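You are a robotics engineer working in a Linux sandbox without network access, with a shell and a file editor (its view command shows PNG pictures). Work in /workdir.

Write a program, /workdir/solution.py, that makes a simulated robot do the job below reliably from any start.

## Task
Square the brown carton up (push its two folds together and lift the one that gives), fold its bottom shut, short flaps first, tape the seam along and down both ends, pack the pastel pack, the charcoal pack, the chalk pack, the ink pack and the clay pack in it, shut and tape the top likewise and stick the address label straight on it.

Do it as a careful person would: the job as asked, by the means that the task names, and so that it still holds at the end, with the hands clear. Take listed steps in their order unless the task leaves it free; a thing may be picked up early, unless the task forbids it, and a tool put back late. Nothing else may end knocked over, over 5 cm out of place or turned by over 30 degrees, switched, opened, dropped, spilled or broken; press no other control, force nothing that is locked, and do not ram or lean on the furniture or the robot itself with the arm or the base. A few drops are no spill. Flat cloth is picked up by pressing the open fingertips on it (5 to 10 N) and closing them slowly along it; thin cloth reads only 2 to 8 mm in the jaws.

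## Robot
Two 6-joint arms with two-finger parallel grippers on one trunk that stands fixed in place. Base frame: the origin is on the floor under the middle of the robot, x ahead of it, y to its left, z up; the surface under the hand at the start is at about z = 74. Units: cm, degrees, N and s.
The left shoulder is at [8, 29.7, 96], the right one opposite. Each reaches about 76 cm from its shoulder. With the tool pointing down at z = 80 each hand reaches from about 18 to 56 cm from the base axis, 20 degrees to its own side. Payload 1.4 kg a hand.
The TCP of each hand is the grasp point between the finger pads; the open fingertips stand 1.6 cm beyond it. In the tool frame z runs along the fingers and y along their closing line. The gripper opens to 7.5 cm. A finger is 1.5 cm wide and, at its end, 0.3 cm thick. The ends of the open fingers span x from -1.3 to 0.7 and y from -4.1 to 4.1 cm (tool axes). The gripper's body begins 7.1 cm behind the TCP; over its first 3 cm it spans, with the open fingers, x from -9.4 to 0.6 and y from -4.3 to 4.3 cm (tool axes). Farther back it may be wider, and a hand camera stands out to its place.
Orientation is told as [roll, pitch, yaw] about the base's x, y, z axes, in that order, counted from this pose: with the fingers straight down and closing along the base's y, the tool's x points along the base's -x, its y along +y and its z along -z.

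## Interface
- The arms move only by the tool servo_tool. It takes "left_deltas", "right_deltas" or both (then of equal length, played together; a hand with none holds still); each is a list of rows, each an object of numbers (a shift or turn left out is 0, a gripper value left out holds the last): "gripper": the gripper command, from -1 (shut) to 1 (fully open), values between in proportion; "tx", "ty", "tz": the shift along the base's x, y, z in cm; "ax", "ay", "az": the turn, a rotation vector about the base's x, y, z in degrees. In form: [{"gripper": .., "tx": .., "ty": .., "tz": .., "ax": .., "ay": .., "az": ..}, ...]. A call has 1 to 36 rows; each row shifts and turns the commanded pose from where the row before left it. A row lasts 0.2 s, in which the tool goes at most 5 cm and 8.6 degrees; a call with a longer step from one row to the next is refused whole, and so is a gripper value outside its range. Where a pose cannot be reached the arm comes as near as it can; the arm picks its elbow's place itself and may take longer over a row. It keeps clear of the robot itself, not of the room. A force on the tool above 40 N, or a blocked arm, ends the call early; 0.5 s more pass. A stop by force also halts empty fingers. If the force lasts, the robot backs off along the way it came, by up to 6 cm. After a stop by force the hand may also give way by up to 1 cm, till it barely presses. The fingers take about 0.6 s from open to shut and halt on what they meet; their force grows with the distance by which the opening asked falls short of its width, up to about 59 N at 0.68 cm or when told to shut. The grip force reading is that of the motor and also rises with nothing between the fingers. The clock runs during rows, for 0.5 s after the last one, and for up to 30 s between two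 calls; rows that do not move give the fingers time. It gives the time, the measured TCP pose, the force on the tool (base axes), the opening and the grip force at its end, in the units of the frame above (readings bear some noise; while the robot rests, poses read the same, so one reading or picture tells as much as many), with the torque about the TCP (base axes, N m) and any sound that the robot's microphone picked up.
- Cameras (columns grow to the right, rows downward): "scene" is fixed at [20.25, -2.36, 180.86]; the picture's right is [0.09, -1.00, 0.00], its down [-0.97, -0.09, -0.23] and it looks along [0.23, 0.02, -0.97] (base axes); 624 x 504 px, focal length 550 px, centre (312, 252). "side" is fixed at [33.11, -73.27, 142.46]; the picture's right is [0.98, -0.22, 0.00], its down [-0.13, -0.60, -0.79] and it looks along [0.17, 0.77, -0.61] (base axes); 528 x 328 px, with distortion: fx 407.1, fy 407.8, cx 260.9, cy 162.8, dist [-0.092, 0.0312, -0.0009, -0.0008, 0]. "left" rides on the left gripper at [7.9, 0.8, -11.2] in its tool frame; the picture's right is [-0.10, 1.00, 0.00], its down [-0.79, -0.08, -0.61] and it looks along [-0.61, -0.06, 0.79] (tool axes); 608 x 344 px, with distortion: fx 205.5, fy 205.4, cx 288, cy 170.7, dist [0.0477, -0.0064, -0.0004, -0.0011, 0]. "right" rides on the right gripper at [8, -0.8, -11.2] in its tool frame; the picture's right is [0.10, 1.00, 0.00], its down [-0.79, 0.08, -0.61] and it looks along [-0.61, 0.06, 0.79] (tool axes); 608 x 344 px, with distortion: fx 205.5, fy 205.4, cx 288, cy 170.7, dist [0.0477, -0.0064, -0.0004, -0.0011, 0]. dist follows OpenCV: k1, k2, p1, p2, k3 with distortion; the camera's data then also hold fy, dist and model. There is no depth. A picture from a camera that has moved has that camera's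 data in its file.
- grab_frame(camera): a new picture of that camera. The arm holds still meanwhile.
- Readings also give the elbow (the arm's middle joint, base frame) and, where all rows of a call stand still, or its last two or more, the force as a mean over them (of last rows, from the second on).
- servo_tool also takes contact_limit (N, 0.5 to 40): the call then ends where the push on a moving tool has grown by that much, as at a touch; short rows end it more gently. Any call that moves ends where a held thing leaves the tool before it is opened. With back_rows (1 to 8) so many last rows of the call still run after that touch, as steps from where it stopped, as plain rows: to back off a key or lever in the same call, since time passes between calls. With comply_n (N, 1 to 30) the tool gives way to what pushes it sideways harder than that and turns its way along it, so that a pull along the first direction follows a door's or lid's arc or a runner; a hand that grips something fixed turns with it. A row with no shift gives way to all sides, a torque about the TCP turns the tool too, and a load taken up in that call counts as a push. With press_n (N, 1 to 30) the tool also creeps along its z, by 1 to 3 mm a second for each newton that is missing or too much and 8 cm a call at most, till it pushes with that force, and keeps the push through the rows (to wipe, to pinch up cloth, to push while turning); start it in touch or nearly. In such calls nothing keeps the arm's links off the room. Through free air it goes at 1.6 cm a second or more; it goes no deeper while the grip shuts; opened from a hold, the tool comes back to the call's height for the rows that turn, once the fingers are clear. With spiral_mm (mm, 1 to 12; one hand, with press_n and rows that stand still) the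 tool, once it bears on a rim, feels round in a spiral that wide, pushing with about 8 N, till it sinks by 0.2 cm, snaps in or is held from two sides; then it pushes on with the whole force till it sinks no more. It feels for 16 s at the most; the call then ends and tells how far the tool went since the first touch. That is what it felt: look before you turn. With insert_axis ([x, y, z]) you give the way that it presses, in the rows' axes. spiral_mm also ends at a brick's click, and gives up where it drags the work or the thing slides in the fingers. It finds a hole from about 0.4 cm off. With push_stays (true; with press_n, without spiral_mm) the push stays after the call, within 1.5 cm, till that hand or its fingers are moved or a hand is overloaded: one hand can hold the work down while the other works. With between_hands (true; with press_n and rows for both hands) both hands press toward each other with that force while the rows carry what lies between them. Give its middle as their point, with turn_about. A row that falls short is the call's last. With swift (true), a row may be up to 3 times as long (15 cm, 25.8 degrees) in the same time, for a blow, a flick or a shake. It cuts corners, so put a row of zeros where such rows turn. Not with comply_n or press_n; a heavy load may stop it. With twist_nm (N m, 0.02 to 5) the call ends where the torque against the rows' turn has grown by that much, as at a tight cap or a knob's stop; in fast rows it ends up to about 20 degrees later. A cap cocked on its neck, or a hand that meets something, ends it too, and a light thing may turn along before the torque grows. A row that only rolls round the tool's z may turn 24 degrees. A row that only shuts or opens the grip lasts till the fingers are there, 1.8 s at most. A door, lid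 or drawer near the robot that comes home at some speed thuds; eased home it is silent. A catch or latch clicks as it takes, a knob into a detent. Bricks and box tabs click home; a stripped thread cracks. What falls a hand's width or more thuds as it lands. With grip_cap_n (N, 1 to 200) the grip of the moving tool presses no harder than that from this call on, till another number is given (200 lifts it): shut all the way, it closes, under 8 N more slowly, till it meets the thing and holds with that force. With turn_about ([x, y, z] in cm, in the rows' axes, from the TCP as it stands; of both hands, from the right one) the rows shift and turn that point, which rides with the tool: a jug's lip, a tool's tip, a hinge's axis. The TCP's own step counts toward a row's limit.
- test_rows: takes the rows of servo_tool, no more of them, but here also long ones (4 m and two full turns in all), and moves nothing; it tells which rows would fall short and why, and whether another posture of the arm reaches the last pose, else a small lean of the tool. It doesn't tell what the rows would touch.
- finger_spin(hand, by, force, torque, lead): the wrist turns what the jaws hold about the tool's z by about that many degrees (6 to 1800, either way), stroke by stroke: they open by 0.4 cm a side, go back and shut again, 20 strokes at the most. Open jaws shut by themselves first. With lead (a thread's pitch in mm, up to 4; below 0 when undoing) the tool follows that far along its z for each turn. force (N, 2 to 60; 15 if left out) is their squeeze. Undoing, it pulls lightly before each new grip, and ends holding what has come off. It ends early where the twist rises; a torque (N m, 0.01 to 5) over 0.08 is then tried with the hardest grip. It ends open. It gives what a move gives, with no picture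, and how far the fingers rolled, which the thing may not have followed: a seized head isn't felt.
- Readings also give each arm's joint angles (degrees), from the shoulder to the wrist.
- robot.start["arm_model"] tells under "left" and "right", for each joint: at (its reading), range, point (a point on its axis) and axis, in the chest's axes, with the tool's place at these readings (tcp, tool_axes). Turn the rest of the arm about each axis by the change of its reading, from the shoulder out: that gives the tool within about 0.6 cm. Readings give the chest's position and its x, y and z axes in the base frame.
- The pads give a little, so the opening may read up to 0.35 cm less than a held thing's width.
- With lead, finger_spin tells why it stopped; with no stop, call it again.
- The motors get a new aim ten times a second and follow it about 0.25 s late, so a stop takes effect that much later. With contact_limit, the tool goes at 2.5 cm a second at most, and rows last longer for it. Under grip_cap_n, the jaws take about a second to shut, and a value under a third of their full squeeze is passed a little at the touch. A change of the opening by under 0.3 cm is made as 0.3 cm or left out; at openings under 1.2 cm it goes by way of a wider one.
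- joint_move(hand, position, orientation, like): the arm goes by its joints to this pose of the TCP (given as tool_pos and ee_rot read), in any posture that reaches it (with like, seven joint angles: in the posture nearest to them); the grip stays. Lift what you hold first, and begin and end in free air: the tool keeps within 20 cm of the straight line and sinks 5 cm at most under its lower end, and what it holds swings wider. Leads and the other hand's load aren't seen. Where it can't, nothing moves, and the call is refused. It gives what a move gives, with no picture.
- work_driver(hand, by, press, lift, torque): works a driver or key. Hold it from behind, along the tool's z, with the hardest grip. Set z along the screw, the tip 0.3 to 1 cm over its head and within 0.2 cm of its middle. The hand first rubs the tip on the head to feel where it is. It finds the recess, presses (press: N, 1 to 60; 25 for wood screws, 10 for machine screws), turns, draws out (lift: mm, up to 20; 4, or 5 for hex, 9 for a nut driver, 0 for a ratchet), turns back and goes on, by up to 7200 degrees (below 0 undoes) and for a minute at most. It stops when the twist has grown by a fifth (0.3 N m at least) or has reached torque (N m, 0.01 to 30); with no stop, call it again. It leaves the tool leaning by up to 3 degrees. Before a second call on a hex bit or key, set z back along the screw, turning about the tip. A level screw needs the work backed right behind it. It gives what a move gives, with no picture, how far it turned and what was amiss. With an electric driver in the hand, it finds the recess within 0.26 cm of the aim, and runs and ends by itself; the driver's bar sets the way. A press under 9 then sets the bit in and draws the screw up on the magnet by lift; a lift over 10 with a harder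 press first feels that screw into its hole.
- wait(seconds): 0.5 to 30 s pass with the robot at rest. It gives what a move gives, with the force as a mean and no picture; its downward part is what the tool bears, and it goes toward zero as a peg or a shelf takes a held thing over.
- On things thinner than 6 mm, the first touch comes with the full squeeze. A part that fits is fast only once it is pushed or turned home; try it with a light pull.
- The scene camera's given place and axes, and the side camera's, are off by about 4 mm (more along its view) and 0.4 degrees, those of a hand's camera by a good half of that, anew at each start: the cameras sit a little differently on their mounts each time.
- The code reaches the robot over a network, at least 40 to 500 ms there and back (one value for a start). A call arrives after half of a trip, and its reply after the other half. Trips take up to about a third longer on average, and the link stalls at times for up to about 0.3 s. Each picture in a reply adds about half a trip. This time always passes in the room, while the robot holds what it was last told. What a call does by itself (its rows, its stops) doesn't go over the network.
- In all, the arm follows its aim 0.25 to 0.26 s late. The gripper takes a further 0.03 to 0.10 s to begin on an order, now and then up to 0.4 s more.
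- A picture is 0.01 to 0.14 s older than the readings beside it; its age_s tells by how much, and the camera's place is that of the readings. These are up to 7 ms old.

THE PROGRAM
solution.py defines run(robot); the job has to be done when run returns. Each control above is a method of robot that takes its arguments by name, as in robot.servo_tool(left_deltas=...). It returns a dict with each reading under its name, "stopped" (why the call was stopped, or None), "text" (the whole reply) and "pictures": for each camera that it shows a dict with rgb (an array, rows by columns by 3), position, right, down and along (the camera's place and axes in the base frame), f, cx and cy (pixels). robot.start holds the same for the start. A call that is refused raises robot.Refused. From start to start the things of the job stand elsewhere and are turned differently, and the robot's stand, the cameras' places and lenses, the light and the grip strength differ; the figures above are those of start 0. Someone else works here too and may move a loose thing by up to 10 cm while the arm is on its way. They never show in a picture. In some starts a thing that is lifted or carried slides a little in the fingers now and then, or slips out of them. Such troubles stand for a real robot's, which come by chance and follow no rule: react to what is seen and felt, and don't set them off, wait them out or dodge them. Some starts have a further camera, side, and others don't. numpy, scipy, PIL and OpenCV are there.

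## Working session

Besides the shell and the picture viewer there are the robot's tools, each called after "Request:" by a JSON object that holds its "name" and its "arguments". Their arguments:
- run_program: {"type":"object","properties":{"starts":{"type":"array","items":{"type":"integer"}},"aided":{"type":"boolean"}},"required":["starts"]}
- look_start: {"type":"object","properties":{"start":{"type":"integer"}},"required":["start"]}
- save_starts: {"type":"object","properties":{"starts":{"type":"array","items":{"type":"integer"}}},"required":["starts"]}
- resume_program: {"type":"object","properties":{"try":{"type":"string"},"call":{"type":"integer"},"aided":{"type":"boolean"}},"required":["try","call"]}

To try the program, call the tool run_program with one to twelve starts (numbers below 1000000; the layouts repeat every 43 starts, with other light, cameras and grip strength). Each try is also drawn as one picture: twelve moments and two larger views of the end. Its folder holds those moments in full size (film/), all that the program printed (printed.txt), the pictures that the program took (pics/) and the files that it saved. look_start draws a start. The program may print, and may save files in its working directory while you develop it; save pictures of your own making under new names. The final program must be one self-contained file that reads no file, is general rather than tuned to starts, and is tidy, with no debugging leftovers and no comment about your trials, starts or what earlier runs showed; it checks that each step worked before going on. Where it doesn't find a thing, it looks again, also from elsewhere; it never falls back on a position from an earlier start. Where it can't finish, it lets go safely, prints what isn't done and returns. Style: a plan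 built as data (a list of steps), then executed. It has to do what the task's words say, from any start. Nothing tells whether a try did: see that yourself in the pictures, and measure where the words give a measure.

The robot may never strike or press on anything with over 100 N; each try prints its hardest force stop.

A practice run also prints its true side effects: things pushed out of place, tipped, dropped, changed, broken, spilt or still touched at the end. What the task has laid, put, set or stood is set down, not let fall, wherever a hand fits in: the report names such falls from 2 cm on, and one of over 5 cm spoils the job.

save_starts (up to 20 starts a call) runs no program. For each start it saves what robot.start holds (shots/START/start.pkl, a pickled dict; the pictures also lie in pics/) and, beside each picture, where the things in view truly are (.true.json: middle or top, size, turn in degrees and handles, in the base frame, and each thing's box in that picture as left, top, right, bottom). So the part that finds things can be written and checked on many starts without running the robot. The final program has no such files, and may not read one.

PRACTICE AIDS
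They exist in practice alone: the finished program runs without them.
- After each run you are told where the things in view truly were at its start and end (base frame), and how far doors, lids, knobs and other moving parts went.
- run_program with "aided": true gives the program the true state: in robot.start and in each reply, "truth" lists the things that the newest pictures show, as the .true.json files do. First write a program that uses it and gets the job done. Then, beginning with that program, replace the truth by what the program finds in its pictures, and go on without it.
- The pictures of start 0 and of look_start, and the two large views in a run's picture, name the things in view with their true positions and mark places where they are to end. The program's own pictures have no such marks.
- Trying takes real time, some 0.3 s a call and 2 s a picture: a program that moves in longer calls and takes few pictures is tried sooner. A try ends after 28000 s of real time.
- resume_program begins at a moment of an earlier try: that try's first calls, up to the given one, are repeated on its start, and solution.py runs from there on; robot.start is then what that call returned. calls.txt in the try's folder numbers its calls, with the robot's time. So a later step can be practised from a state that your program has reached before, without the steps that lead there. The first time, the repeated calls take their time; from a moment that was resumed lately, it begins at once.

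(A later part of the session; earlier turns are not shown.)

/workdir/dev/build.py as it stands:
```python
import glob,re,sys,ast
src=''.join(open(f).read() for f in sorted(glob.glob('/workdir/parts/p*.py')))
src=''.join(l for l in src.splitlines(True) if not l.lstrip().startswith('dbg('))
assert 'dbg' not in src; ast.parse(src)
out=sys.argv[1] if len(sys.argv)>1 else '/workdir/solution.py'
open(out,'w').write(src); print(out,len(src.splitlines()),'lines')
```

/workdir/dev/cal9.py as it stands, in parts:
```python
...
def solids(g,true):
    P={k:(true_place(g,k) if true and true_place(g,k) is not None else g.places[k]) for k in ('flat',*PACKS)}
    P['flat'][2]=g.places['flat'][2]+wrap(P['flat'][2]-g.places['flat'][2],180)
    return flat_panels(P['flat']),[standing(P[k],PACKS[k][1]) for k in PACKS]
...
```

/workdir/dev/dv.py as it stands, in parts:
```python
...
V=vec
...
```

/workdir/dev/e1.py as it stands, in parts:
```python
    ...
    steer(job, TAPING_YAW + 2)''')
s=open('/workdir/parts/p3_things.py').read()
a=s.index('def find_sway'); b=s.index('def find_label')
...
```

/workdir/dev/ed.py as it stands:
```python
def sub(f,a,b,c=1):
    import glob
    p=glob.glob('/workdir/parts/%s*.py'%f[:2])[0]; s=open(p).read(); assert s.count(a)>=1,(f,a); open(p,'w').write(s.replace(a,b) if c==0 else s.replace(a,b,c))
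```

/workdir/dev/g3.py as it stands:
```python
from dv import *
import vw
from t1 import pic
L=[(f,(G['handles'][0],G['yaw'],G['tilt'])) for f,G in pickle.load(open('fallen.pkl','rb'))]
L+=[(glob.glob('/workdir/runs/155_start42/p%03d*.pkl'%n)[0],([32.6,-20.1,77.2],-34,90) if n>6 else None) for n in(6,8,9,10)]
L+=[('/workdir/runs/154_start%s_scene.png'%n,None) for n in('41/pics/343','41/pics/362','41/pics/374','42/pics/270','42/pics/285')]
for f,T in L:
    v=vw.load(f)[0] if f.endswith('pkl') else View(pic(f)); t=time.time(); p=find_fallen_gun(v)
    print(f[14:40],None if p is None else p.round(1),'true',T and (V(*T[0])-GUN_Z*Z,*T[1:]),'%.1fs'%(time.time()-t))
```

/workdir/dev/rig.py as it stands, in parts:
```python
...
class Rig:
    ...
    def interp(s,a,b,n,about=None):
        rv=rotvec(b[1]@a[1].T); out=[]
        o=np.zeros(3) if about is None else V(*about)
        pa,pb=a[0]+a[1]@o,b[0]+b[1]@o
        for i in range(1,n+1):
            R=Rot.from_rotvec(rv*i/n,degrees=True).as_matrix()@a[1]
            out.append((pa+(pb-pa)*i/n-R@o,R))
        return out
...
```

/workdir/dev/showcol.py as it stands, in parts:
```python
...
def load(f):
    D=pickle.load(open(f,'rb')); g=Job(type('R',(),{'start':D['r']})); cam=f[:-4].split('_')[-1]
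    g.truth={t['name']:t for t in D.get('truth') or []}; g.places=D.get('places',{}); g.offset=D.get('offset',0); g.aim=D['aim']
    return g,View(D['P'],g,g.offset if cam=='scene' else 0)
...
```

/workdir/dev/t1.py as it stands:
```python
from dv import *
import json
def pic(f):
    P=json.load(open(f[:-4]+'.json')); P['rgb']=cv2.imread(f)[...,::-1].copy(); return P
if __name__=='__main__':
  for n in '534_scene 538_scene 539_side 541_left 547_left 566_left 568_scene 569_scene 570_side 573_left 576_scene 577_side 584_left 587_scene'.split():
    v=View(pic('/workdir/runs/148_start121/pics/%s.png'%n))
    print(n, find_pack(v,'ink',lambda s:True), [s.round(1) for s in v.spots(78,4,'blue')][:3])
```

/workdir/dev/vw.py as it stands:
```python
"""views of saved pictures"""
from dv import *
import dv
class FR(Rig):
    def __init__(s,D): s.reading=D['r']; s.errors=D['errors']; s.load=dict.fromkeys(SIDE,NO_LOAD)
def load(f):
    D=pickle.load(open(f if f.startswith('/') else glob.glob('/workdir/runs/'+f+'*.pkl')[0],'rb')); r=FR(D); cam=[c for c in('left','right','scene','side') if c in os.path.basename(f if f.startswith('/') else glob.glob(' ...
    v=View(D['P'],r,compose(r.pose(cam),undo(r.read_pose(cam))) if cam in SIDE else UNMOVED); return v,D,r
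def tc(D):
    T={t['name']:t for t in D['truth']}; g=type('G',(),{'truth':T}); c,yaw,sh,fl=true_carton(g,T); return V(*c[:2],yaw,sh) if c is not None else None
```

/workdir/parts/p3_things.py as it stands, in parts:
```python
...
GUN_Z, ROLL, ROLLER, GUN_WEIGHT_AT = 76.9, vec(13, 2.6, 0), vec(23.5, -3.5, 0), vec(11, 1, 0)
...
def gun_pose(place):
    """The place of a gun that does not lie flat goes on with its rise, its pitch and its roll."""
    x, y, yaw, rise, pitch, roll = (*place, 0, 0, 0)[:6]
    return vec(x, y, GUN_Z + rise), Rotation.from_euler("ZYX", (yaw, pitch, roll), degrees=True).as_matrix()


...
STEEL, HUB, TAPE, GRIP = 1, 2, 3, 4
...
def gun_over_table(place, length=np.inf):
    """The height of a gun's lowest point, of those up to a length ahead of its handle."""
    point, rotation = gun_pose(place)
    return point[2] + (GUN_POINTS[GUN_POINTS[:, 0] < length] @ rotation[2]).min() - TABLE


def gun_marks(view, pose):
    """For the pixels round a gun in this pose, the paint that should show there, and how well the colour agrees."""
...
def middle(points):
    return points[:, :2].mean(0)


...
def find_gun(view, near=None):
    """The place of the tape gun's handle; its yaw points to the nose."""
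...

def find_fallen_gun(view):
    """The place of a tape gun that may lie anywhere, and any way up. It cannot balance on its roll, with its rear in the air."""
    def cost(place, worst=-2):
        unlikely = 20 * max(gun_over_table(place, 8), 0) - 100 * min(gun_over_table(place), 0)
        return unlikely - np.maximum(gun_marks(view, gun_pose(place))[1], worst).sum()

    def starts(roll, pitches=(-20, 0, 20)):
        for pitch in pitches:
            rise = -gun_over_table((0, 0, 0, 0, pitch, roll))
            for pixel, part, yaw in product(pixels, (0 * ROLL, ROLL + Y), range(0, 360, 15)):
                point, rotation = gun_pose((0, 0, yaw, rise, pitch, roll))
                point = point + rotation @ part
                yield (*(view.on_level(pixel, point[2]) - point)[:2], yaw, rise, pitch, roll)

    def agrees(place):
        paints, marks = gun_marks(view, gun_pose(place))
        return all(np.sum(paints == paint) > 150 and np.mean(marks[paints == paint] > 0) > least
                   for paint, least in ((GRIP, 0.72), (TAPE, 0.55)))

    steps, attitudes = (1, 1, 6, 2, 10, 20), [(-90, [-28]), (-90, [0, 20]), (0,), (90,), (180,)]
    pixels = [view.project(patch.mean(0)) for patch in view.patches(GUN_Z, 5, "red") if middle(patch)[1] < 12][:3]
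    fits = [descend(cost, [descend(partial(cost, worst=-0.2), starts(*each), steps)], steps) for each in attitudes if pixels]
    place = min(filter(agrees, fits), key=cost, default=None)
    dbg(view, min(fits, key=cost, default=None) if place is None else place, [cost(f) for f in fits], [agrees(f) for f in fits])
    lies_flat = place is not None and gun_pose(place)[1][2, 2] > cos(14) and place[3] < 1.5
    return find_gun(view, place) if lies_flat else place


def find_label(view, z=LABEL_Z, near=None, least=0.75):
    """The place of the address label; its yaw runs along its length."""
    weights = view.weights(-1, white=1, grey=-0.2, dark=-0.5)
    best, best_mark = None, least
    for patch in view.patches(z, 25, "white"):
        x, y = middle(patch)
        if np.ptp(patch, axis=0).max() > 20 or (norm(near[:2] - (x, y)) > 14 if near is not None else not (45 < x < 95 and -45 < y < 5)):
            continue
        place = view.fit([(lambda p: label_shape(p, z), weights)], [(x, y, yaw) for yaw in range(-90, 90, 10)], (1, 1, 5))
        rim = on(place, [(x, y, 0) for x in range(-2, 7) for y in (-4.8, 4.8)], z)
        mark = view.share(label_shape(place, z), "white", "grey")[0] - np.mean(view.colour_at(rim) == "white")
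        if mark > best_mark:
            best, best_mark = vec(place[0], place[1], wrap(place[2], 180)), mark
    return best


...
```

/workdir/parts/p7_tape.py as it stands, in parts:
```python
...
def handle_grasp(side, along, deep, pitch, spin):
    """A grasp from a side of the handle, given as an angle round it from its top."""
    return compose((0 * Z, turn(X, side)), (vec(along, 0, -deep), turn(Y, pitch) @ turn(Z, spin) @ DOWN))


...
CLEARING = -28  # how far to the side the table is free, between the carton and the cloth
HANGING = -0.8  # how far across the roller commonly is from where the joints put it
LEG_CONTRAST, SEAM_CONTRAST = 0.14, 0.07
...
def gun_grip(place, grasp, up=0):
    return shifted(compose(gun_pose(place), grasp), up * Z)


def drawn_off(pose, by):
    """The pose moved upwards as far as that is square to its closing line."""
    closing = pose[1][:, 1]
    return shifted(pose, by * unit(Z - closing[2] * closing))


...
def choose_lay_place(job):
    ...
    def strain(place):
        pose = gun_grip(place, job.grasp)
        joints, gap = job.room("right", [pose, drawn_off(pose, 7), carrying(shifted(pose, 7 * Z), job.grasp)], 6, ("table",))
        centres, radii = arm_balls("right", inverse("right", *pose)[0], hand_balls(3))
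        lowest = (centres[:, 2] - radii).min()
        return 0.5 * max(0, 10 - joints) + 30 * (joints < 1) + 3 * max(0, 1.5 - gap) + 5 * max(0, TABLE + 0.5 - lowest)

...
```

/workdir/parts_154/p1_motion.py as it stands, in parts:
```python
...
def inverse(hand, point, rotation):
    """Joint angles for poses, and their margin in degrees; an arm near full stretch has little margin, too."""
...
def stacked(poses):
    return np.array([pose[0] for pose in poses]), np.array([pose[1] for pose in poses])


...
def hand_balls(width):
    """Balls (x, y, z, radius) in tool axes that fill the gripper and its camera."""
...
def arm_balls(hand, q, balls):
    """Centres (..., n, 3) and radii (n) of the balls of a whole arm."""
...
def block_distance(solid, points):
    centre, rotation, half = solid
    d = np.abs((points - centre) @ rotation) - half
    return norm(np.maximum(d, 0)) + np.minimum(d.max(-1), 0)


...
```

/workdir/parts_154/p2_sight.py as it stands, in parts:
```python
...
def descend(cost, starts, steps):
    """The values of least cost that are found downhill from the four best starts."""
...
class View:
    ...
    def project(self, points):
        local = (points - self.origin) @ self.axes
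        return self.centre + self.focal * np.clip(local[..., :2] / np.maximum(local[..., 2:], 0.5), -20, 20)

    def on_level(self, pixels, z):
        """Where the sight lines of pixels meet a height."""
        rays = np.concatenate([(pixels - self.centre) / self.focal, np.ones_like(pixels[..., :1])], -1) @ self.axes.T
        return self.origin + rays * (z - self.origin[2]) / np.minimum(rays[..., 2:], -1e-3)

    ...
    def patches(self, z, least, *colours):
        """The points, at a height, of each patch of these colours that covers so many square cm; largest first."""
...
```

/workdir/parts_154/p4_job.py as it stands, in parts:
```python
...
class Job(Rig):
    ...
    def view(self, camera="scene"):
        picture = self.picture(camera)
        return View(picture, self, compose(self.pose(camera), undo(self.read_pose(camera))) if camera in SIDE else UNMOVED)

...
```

```bash
cd /workdir/dev; export OMP_NUM_THREADS=1; cat > e.py <<'E'
from ed import sub
sub('p3','''        unlikely = 20 * max(gun_over_table(place, 8), 0) - 100 * min(gun_over_table(place), 0)
''','''        unlikely = 15 * max(gun_over_table(place, 8), 0) + np.interp(gun_over_table(place), (-20, 0, 3), (2000, 0, 180))
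''')
E
python3 e.py; python3 g3.py | grep -v "None true (ar"; cat g4.py | head -20; cat > g5.py <<'E'
from dv import *
import vw
# the lay on edge: hand balls vs gun resting handle down
for grasp in (handle_grasp(180,3.5,0.8,0,0),handle_grasp(180,3.5,0.8,0,180),handle_grasp(180,0,0.3,15,0)):
    print(grasp[0],grasp[1][:,2],grasp[1][:,0])
    pl=V(32,-26,345,3.8,-6,-96); P=gun_grip(pl,grasp); print('  pose',P[0],'z',P[1][:,2],'y',P[1][:,1],'x',P[1][:,0],'off',drawn_off(P,7)[0]-P[0])
E
python3 g5.py
```

```text
145_start81/p007_d0_scene. [ 30.2 -27.3 345.7  -0.4   0.  177.2] true (array([ 30.1, -27.4,  -0.8]), -13.0, 176) 2.5s
155_start42/p002__scene.pk [ 50.5 -42.5 156.6  -0.8  -4.7 181.6] true (array([ 50.9, -42.4,  -0.8]), 157.0, 176) 2.2s
155_start42/p007_s13_scene [ 24.3 -29.5  28.9   0.1   0.9 176.8] true (array([ 24.7, -29.9,  -1. ]), 32.0, 175) 2.4s
141_start45/p026_d1_scene. [ 58.9 -20.8 139.7  11.1  29.1 -93.3] true (array([ 61.7, -22. ,   6. ]), 144.0, 90) 2.2s
155_start42/p006_s13_scene [ 47.6 -39.9 132.9   0.5   1.8 184. ] true None 2.3s
155_start42/p008_s13_scene [ 33.  -19.  321.8   0.4 -21.7 -92.3] true (array([ 32.6, -20.1,   0.3]), -34, 90) 2.3s
155_start42/p009_s13_scene [ 32.9 -18.8 322.7   0.9 -27.5 -92.4] true (array([ 32.6, -20.1,   0.3]), -34, 90) 2.4s
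155_start42/p010_s13_scene [ 33.  -18.8 321.    1.6 -15.1 -92. ] true (array([ 32.6, -20.1,   0.3]), -34, 90) 2.3s
154_start41/pics/343_scene [ 41.9 -47.3 143.5  -0.4  -1.6 181.2] true None 2.5s
154_start41/pics/362_scene [ 28.3 -35.8  17.9   1.1 -24.3 -91. ] true None 2.5s
154_start41/pics/374_scene [ 28.7 -35.5  18.1   1.1 -25.8 -92.7] true None 2.4s
154_start42/pics/270_scene [ 48.5 -18.3 234.8   1.1 -26.  -76.8] true None 2.1s
154_start42/pics/285_scene [ 46.1 -21.2 232.8] true None 2.7s
from vw import *
ims=[]
def show(f,near=None):
    v,D,r=load(f); t=time.time(); got=[]
    dv.dbg=lambda g,*a: got.append(a)
    p=find_fallen_gun(v); print(f,fmt(p),'%.1fs'%(time.time()-t),fmt(got[0][1:]) if got else '',[ (t['handles'],t['yaw'],t['tilt']) for t in D['truth'] or [] if 'gun' in t['name']])
    if not got or got[0][0] is None: return
    pl=got[0][0]; C=gun_pose(pl)[0]+gun_pose(pl)[1]@V(9,1,0); c=v.project(C); s=18*v.focal[0]/v.depth(C)
    M=np.array([[160/s,0,160-c[0]*160/s],[0,160/s,160-c[1]*160/s]]); im=cv2.warpAffine(v.rgb[:,:,::-1],M,(320,320))
    for part in gun_shape(gun_pose(pl)): cv2.polylines(im,[cv2.convexHull((v.project(part)@M[:,:2].T+M[:,2]).astype(np.int32))],True,(0,255,0) if p is not None else (255,0,255),1)
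    cv2.putText(im,f[4:],(2,12),0,0.45,(0,255,255)); ims.append(im); return p
def out(cols=5):
    while len(ims)%cols: ims.append(0*ims[0])
    cv2.imwrite('/workdir/v/m.png',np.vstack([np.hstack(ims[i:i+cols]) for i in range(0,len(ims),cols)]))
if __name__=='__main__':
    for f in sys.argv[1:]: show(f)
    out()
[3.5 0.  0.8] [0. 0. 1.] [-1.  0.  0.]
  pose [ 35.58 -26.13  80.98] z [ 0.27  0.96 -0.1 ] y [-0.07  0.13  0.99] x [-0.96  0.26 -0.1 ] off [ 3.45 -6.01  1.03]
[3.5 0.  0.8] [0. 0. 1.] [ 1.  0. -0.]
  pose [ 35.58 -26.13  80.98] z [ 0.27  0.96 -0.1 ] y [ 0.07 -0.13 -0.99] x [ 0.96 -0.26  0.1 ] off [ 3.45 -6.01  1.03]
[0.  0.  0.3] [-0.26  0.    0.97] [-0.97 -0.   -0.26]
  pose [ 32.08 -25.71  80.67] z [ 0.01  0.99 -0.13] y [-0.07  0.13  0.99] x [-1.    0.   -0.07] off [ 3.45 -6.01  1.03]
```

```bash
cd /workdir/dev; export OMP_NUM_THREADS=1; cat > e.py <<'E'
from ed import sub
import re
s=open('/workdir/parts/p3_things.py').read()
old=s[s.index('def find_fallen_gun'):s.index('def find_label')]
sub('p3',old,'''def find_fallen_gun(view):
    """The place of a tape gun that may lie anywhere, and any way up. It cannot balance on its roll, with its rear in the air."""
    def lying(column, row, yaw, lift, pitch, roll, part=ROLL):
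        rise = lift - gun_over_table((0, 0, 0, 0, pitch, roll))
        point, rotation = gun_pose((0, 0, yaw, rise, pitch, roll))
        point = point + rotation @ part
        return vec(*(view.on_level(vec(column, row), point[2]) - point)[:2], yaw, rise, pitch, roll)

    def cost(values, worst=-2):
        place, lift = lying(*values), values[3]
        return max(40 * lift, -150 * lift) + 15 * gun_over_table(place, 8) - np.maximum(gun_marks(view, gun_pose(place))[1], worst).sum()

    def starts(pitch, roll):
        for pixel, part, yaw in product(pixels, (0 * ROLL, ROLL + Y), range(0, 360, 15)):
            point, rotation = gun_pose(lying(*pixel, yaw, 0, pitch, roll, part))
            yield (*view.project(point + rotation @ ROLL), yaw, 0, pitch, roll)

    def agrees(values):
        paints, marks = gun_marks(view, gun_pose(lying(*values)))
        return all(np.sum(paints == paint) > 150 and np.mean(marks[paints == paint] > 0) > least
                   for paint, least in ((GRIP, 0.72), (TAPE, 0.55)))

    steps, attitudes = (5, 5, 6, 1.5, 10, 20), ((-28, -90), (5, -90), (0, 0), (-7, 90), (-4, 180))
    pixels = [view.project(patch.mean(0)) for patch in view.patches(GUN_Z, 5, "red") if middle(patch)[1] < 12][:3]
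    fits = [descend(cost, [descend(partial(cost, worst=-0.2), starts(*each), steps)], steps) for each in attitudes if pixels]
    best = min(filter(agrees, fits), key=cost, default=None)
    place = None if best is None else lying(*best)
    lies_flat = place is not None and gun_pose(place)[1][2, 2] > cos(14) and place[3] < 1.5
    return find_gun(view, place) if lies_flat else place


''')
sub('p7','''        centres, radii = arm_balls("right", inverse("right", *pose)[0], hand_balls(3))
        lowest = (centres[:, 2] - radii).min()
''','''        centres, radii = arm_balls("right", inverse("right", *stacked([pose, drawn_off(pose, 7)]))[0], hand_balls(3))
        gap = min(gap, (block_distance(job.solids["cloth"], centres - CLOTH_FOLDS * Z) - radii).min())
        lowest = (centres[..., 2] - radii).min()
''')
sub('p7','''HANGING = -0.8''','''CLOTH_FOLDS = 5  # how far they stand above the cloth's bulk
HANGING = -0.8''')
E
python3 e.py; cat >> g3.py <<'E'
import subprocess
for l in subprocess.getoutput(r"grep -E 'seek gun \[ *(\S+ +){5}\S+ *\]' /workdir/runs/14*/log.txt /workdir/runs/150*/log.txt").split('\n'):
    d,rest=l.split('/log.txt:'); n=int(rest[1:].split()[0])
    for f in sorted(glob.glob(d+'/p*.pkl')):
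        if pickle.load(open(f,'rb'))['n']==n:
            p=find_fallen_gun(vw.load(f)[0]); print(f[14:44],None if p is None else p.round(1),'was',rest.split('gun')[1])
E
python3 g3.py | grep -v "None true (ar"
```

```text
145_start81/p007_d0_scene. [ 30.1 -27.1 345.3  -0.1   0.6 178. ] true (array([ 30.1, -27.4,  -0.8]), -13.0, 176) 2.4s
155_start42/p002__scene.pk [ 50.5 -42.5 156.8  -0.8  -4.6 181.9] true (array([ 50.9, -42.4,  -0.8]), 157.0, 176) 2.4s
155_start42/p007_s13_scene [ 24.7 -29.6  30.   -0.8  -4.  172.9] true (array([ 24.7, -29.9,  -1. ]), 32.0, 175) 2.3s
141_start45/p026_d1_scene. [ 61.2 -21.4 144.1   5.   -0.2 -92.5] true (array([ 61.7, -22. ,   6. ]), 144.0, 90) 2.1s
155_start42/p006_s13_scene [ 47.7 -40.  132.9   0.6   2.4 182.5] true None 2.3s
155_start42/p008_s13_scene [ 33.  -18.9 322.4   0.8 -25.9 -92.7] true (array([ 32.6, -20.1,   0.3]), -34, 90) 2.3s
155_start42/p009_s13_scene [ 33.  -18.9 322.4   0.9 -26.  -93.1] true (array([ 32.6, -20.1,   0.3]), -34, 90) 2.4s
155_start42/p010_s13_scene [ 32.9 -18.9 322.4   0.8 -25.9 -93. ] true (array([ 32.6, -20.1,   0.3]), -34, 90) 2.3s
154_start41/pics/343_scene [  42.   -47.1  144.4   -0.2   -1.2 -178. ] true None 2.4s
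154_start41/pics/362_scene [ 28.3 -36.   17.4   0.6 -23.6 -91.2] true None 2.5s
154_start41/pics/374_scene [ 28.7 -35.9  17.4   0.6 -24.2 -90.8] true None 2.4s
154_start42/pics/270_scene [ 48.6 -18.4 235.5   0.9 -23.9 -78.3] true None 2.2s
154_start42/pics/285_scene [ 46.1 -21.3 232.8] true None 2.6s
141_start43/p016_d0_scene.pkl [ 85.1 -40.6 161.8   0.7 -23.1 -83.4] was  [ 85.3 -40.7 161.8   0.6 -21.6 -85. ] 
141_start43/p017_d0_scene.pkl [ 85.2 -40.7 161.6   0.6 -22.6 -84.5] was  [ 85.2 -40.7 161.5   0.5 -22.1 -85.9] 
141_start44/p017_d0_scene.pkl [ 49.3 -43.6 100.3   0.7 -18.5 -89.6] was  [ 48.7 -43.  102.1   2.6 -24.3 -95.6] 
141_start44/p018_d0_right.pkl [ 49.  -43.4 101.2   0.6 -20.7 -93.6] was  [ 49.  -43.5 100.6   0.6 -19.5 -92.7] true [ 49.1 -43.8   1.1] 100.0 tilt 90
141_start44/p029_d1_scene.pkl [ 75.7 -12.9 189.3  -0.3  -0.5 179.4] was  [ 75.7 -12.9 189.6   0.9   3.5 180.8] 
141_start44/p032_d1_scene.pkl [ 79.5 -13.  185.   -0.4  -1.3 175.5] was  [ 79.7 -13.1 185.3   0.2   1.4 178.8] 
141_start45/p022_d1_scene.pkl [ 61.  -21.9 142.1   6.1   4.4 268.2] was  [ 61.1 -22.  142.3   6.    2.8 -93.3] 
141_start45/p023_d1_right.pkl [ 60.7 -20.8 133.2   5.1   7.3  56.6] was  [ 61.  -21.3 144.1   5.6   0.1 -98.8] true [ 61.4 -22.4   6. ] 142.0 tilt 90
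141_start45/p024_d1_scene.pkl [ 59.9 -21.1 141.8   9.2  19.2 -93. ] was  [ 61.3 -21.5 144.    6.2   4.  -92.6] 
141_start45/p026_d1_scene.pkl [ 61.2 -21.4 144.1   5.   -0.2 -92.5] was  [ 61.2 -21.6 143.8   6.2   4.3 -92.6] true [ 61.7 -22.    6. ] 144.0 tilt 90
142_start45/p004_d0_scene.pkl [ 53.9 -40.4 154.3  -0.4  -2.1 182. ] was  [ 54.3 -40.5 155.   -1.3  -2.7 181.5] 
142_start45/p005_d0_right.pkl [ 53.8 -40.1 153.5  -1.1  -3.9 179.3] was  [ 53.7 -40.1 153.7  -1.3  -5.2 181.2] true [ 54.2 -40.7  -0.8] 155.0 tilt 176
144_start110/p008_d0_scene.pkl [ 53.1 -40.1 120.   -0.8  -3.2 179.3] was  [ 53.1 -40.1 120.3  -0.2  -1.3 179. ] 
144_start110/p009_d0_scene.pkl [ 48.6 -35.  160.5  -0.3  -1.7 182.6] was  [ 48.7 -34.6 162.4   0.9   2.6 183.8] 
144_start110/p010_d0_scene.pkl [ 56.8 -38.6 137.   -0.8  -5.  181.5] was  [ 57.  -38.8 137.5  -0.4  -2.4 182.1] 
144_start110/p013_d0_scene.pkl [  56.8  -38.8  139.2   -0.8   -5.  -178.1] was  [ 57.2 -39.1 139.7  -0.4  -1.5 181.7] 
144_start110/p015_d0_scene.pkl [ 57.2 -39.3 139.7  -0.1   0.  180.4] was  [ 57.3 -39.1 140.4   1.    3.5 180.2] true [ 57.6 -40.1  -0.8] 140.0 tilt 176
144_start110/p020_d0_right.pkl [ 27.3 -50.2 286.7   0.9 -26.3 -93.9] was  [ 27.3 -50.2 286.6   0.4 -20.1 -95.4] 
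144_start110/p021_d0_right.pkl [ 27.  -51.7 286.4   0.7  -3.2  89.3] was  [ 26.9 -51.1 286.5   1.3  -1.7  89.1] true [ 27.7 -50.9   0.3] -72.0 tilt 90
145_start81/p004_d0_scene.pkl [ 65.2 -30.8 154.6   0.6 -20.8 -76.8] was  [ 65.1 -30.8 152.3   0.4 -22.1 -83.2] 
145_start81/p005_d0_scene.pkl [ 42.5 -39.9  88.2  -0.    0.6 180.1] was  [ 42.7 -40.5  87.5  -0.9   1.  179.8] 
145_start81/p006_d0_right.pkl [ 42.7 -40.5  88.2  -0.6  -0.5 182.4] was  [ 42.7 -40.5  88.1  -0.6  -0.1 182.8] true [ 42.5 -40.    0. ] 89.0 tilt 180
145_start81/p007_d0_scene.pkl [ 30.1 -27.1 345.3  -0.1   0.6 178. ] was  [ 30.1 -27.  345.   -0.    0.7 177.5] true [ 30.1 -27.4  -0.8] -13.0 tilt 176
145_start81/p008_d0_right.pkl None was  [ 31.5 -27.7 346.3  -2.   -4.3 178.6] true [ 30.1 -27.   -0.8] -13.0 tilt 174
145_start81/p009_d0_scene.pkl [ 39.6 -31.7  34.9   0.6 -23.5 -91.1] was  [ 39.6 -31.7  34.2   0.4 -22.7 -90.7] 
145_start81/p010_d0_right.pkl [ 41.  -31.6  32.5   1.2 -25.9 -92.6] was  [ 41.  -31.6  32.7   1.  -26.  258. ] true [ 39.4 -31.9   0.3] 33.0 tilt 90
145_start81/p011_d0_scene.pkl [ 39.3 -31.2  32.8   0.6 -23.4 -91.1] was  [ 39.3 -31.1  33.4   0.7 -24.4 -93.6] 
145_start81/p012_d0_right.pkl [ 40.1 -31.4  31.6   0.5 -20.6 -82.8] was  [ 41.8 -30.5  30.7   1.4 -19.8 256.2] true [ 39.2 -31.5   0.3] 31.0 tilt 90
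145_start81/p013_d0_right.pkl [ 40.3 -31.4  30.    1.  -21.8 251.6] was  [  42.4  -30.2   27.7    1.8   -4.9 -111.8] true [ 39.2 -31.5   0.3] 31.0 tilt 90
146_start51/p019_d0_scene.pkl [ 36.4 -28.7  45.5   9.4  19.5 -81. ] was  [ 36.3 -28.5  45.1   9.6  20.1 -81.6] 
146_start51/p020_d0_scene.pkl [ 36.6 -28.7  46.4   9.5  20.  -82.4] was  [ 37.3 -27.6  44.6  11.3  29.4 -83. ] 
146_start94/p134_s25_scene.pkl [ 23.3 -52.8  58.7   2.1   6.   -6.4] was  [ 23.  -52.5  57.4   3.    8.5  -8.9] true [ 22.9 -53.7   0. ] 60.0 tilt 0
146_start94/p135_s25_scene.pkl [ 23.2 -52.8  58.5   2.1   5.9  -7.3] was  [ 23.1 -52.4  57.6   2.7   6.5  -9.6] true [ 22.9 -53.7   0. ] 60.0 tilt 0
146_start97/p198_s25_scene.pkl [ 30.2 -34.2 100.5   2.7 -48.6  82.8] was  [ 30.  -33.4 100.3   3.7 -47.3  83.6] 
146_start97/p199_s25_scene.pkl [ 31.2 -36.7 108.6   1.6 -33.5  99.6] was  [ 29.8 -33.4  99.7   2.8 -57.   88.7] 
147_start49/p017_d0_side.pkl [ 37.4 -29.7  34.    7.2   8.5 -79.4] was  [ 37.2 -30.6  35.5   9.2  11.2 -78.5] true [ 35.4 -32.5  10.4] 38.0 tilt 90
147_start49/p020_d0_side.pkl [ 28.2 -35.7  34.5   1.  -25.8 -79.5] was  [ 28.3 -35.6  35.6   1.2 -22.1 -80.7] true [ 27.1 -36.4   0.3] 35.0 tilt 90
147_start49/p023_d0_side.pkl [ 31.  -36.7  19.3] was  [ 30.8 -37.5  20.7   2.2   4.6   5.3] true [ 30.  -37.3   0. ] 19.0 tilt 0
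147_start51/p019_d0_scene.pkl None was  [ 28.3 -20.4 173.4   7.8  22.7 200.4] 
147_start51/p020_d0_scene.pkl [  27.5  -21.9  168.5    4.9   13.8 -165.3] was  [ 28.4 -20.8 172.4   7.1  20.6 199.2] 
147_start51/p021_d0_scene.pkl [ 25.6 -24.  161.2   0.4  -1.2 188.7] was  [ 28.7 -19.9 175.5   8.8  24.5 199.8] 
```

```bash
cd /workdir; python3 dev/build.py && python3 dev/lint.py solution.py; wc solution.py; for f in parts/*.py; do diff parts_154/$(basename $f) $f; done
```

```text
/workdir/solution.py 2680 lines
unused const _
unused def run
unused attr back 29
longest line 140 over 140: 0
  2680  17371 133923 solution.py
58a59
> GUN_POINTS = np.vstack([part for part, _ in GUN_PARTS])
68,69c69,72
< def gun_over_table(place):
<     return min(part[:, 2].min() for part in gun_shape(gun_pose(place))) - TABLE
---
> def gun_over_table(place, length=np.inf):
>     """The height of a gun's lowest point, of those up to a length ahead of its handle."""
>     point, rotation = gun_pose(place)
>     return point[2] + (GUN_POINTS[GUN_POINTS[:, 0] < length] @ rotation[2]).min() - TABLE
199,210c202,216
<     """The place of a tape gun that may lie anywhere, and any way up."""
<     def cost(place, worst=-2):
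<         height = gun_over_table(place)
<         return max(15 * height, -100 * height) - np.maximum(gun_marks(view, gun_pose(place))[1], worst).sum()
< 
<     def starts(roll):
<         for pitch in (-20, 0, 20):
<             rise = -gun_over_table((0, 0, 0, 0, pitch, roll))
<             for pixel, part, yaw in product(pixels, (0 * ROLL, ROLL + Y), range(0, 360, 15)):
<                 point, rotation = gun_pose((0, 0, yaw, rise, pitch, roll))
<                 point = point + rotation @ part
<                 yield (*(view.on_level(pixel, point[2]) - point)[:2], yaw, rise, pitch, roll)
---
>     """The place of a tape gun that may lie anywhere, and any way up. It cannot balance on its roll, with its rear in the air."""
>     def lying(column, row, yaw, lift, pitch, roll, part=ROLL):
>         rise = lift - gun_over_table((0, 0, 0, 0, pitch, roll))
>         point, rotation = gun_pose((0, 0, yaw, rise, pitch, roll))
>         point = point + rotation @ part
>         return vec(*(view.on_level(vec(column, row), point[2]) - point)[:2], yaw, rise, pitch, roll)
> 
>     def cost(values, worst=-2):
>         place, lift = lying(*values), values[3]
>         return max(40 * lift, -150 * lift) + 15 * gun_over_table(place, 8) - np.maximum(gun_marks(view, gun_pose(place))[1], worst).sum()
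> 
>     def starts(pitch, roll):
>         for pixel, part, yaw in product(pixels, (0 * ROLL, ROLL + Y), range(0, 360, 15)):
>             point, rotation = gun_pose(lying(*pixel, yaw, 0, pitch, roll, part))
>             yield (*view.project(point + rotation @ ROLL), yaw, 0, pitch, roll)
212,213c218,219
<     def agrees(place):
<         paints, marks = gun_marks(view, gun_pose(place))
---
>     def agrees(values):
>         paints, marks = gun_marks(view, gun_pose(lying(*values)))
217c223
<     steps = (1, 1, 6, 2, 10, 20)
---
>     steps, attitudes = (5, 5, 6, 1.5, 10, 20), ((-28, -90), (5, -90), (0, 0), (-7, 90), (-4, 180))
219,221c225,227
<     fits = [descend(cost, [descend(partial(cost, worst=-0.2), starts(roll), steps)], steps) for roll in (-90, 0, 90, 180) if pixels]
<     place = min(filter(agrees, fits), key=cost, default=None)
<     dbg(view, min(fits, key=cost, default=None) if place is None else place, [cost(f) for f in fits], [agrees(f) for f in fits])
---
>     fits = [descend(cost, [descend(partial(cost, worst=-0.2), starts(*each), steps)], steps) for each in attitudes if pixels]
>     best = min(filter(agrees, fits), key=cost, default=None)
>     place = None if best is None else lying(*best)
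18a19
> CLOTH_FOLDS = 5  # how far they stand above the cloth's bulk
55,56c56,64
< def choose_grasp(job):
<     """The grasp for the gun as it lies, if there is one."""
---
> def pinches_cloth(job, pose):
>     """Whether fingers that shut at a pose may take the cloth along, while the gun's roll lies free of it."""
>     cloth, (point, rotation) = job.solids["cloth"], gun_pose(job.places["gun"])
>     tips, roll = pose[0] + (TIP + np.array([4 * Y, -4 * Y])) @ pose[1].T, at_height(point + rotation @ ROLL, GUN_Z)
>     return block_distance(cloth, tips).min() < 1.2 and block_distance(cloth, roll) > 2
> 
> 
> def choose_grasp(job, wary):
>     """The grasp for the gun as it lies, if there is one; a wary one keeps off the cloth."""
65c73,75
<         return 0.3 * max(0, 12 - joints) + 4 * max(0, -gap) + 3 * abs(pose[1][2, 1]) if joints > 1 and gap > -0.7 else np.inf
---
>         if joints < 1 or gap < -0.7 or wary and pinches_cloth(job, pose):
>             return np.inf
>         return 0.3 * max(0, 12 - joints) + 4 * max(0, -gap) + 3 * abs(pose[1][2, 1])
172,173c182,184
<         centres, radii = arm_balls("right", inverse("right", *pose)[0], hand_balls(3))
<         lowest = (centres[:, 2] - radii).min()
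---
>         centres, radii = arm_balls("right", inverse("right", *stacked([pose, drawn_off(pose, 7)]))[0], hand_balls(3))
>         gap = min(gap, (block_distance(job.solids["cloth"], centres - CLOTH_FOLDS * Z) - radii).min())
>         lowest = (centres[..., 2] - radii).min()
186,187c197,198
<     for _ in range(6):
<         if not job.held["right"] and (grasp := choose_grasp(job)):
---
>     for tried in range(7):
>         if not job.held["right"] and (grasp := choose_grasp(job, wary=tried < 2 and job.failures < 3)):
182c182
<     """Goes through the plan, with four tries for each step. Tells what is not done."""
---
>     """Goes through the plan, with six tries for each step. Tells what is not done."""
186c186
<         job.failures = tries[number]
---
>         job.failures = min(tries[number], 3)
196c196
<         if tries[number] < 4:
---
>         if tries[number] < 6:
```

```bash
cd /workdir; cat dev/g3.py; cat dev/fell.py
```

```text
from dv import *
import vw
from t1 import pic
L=[(f,(G['handles'][0],G['yaw'],G['tilt'])) for f,G in pickle.load(open('fallen.pkl','rb'))]
L+=[(glob.glob('/workdir/runs/155_start42/p%03d*.pkl'%n)[0],([32.6,-20.1,77.2],-34,90) if n>6 else None) for n in(6,8,9,10)]
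L+=[('/workdir/runs/154_start%s_scene.png'%n,None) for n in('41/pics/343','41/pics/362','41/pics/374','42/pics/270','42/pics/285')]
for f,T in L:
    v=vw.load(f)[0] if f.endswith('pkl') else View(pic(f)); t=time.time(); p=find_fallen_gun(v)
    print(f[14:40],None if p is None else p.round(1),'true',T and (V(*T[0])-GUN_Z*Z,*T[1:]),'%.1fs'%(time.time()-t))
import subprocess
for l in subprocess.getoutput(r"grep -E 'seek gun \[ *(\S+ +){5}\S+ *\]' /workdir/runs/14*/log.txt /workdir/runs/150*/log.txt").split('\n'):
    d,rest=l.split('/log.txt:'); n=int(rest[1:].split()[0])
    for f in sorted(glob.glob(d+'/p*.pkl')):
        if pickle.load(open(f,'rb'))['n']==n:
            p=find_fallen_gun(vw.load(f)[0]); print(f[14:44],None if p is None else p.round(1),'was',rest.split('gun')[1])
import sys,os; sys.path.insert(0,'/workdir/dev')
from dv import *
from t1 import pic
def campose(P): return V(*P['position']),Rotation.from_matrix(np.array([P[n] for n in('right','down','along')]).T).as_matrix()
def rebuild(robot,run,flaps):
    g=DRig(robot); P=g.picture('right'); mount=compose(undo(g.read_pose('right')),campose(P)); real=g.reading
    def fake(h,pose): g.reading={**g.reading,h+'_tool_pos':list(pose[0]),h+'_ee_rot':Rotation.from_matrix(pose[1]@DOWN).as_euler('xyz',degrees=True),h+'_width':0}
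    for h in SIDE: fake(h,PARKED[h])
    D='/workdir/runs/%s/pics/'%run; view=View(pic(D+'004_scene.png'),g); g.front,solids=find_room(view); g.solids.update(solids); g.truth={}
    for n in('flat','label','gun',*PACKS): g.seek(view,n)
    g.forget('things'); g.work=choose_work_place(g); S=[]
    for f in sorted(glob.glob(D+'0[2-4]*_right.png'))[:8]:
        P=pic(f); fake('right',compose(campose(P),undo(mount))); S.append(Sighting('right',g.read_pose('right'),View(P,g)))
    e,fit=fit_errors(S,flat_panels(g.places['flat']),[g.solids[n] for n in PACKS if n in g.solids]); print('errors',e,fit,'cloth',g.solids['cloth'][0],g.solids['cloth'][2],'front',g.front)
    g.errors['right']=e; g.places['gun rest']=choose_gun_place(g); g.places['gun home']=g.places['gun'][:3]; g.reading=real; g.take_up()
    g.forget('gun'); g.lost.add('gun'); g.flaps=dict(zip(FLAPS,flaps)); g.note('carton',V(*g.work,TAPING_YAW,90)); g.find('carton')
    return g
def shirt(g):
    for c in('scene','right'): g.picture(c)
    t=g.truth.get('yellow t-shirt'); print('SHIRT',t and {k:v for k,v in t.items() if k!='box'})
def run(robot):
    with logged():
        n=os.path.basename(os.getcwd()).split('start')[1]
        g=rebuild(robot,'154_start'+n,(90,90,53,53) if n=='42' else (90,)*4); shirt(g)
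        try: go(g,13,13,patience=3)
        finally: shirt(g)
```

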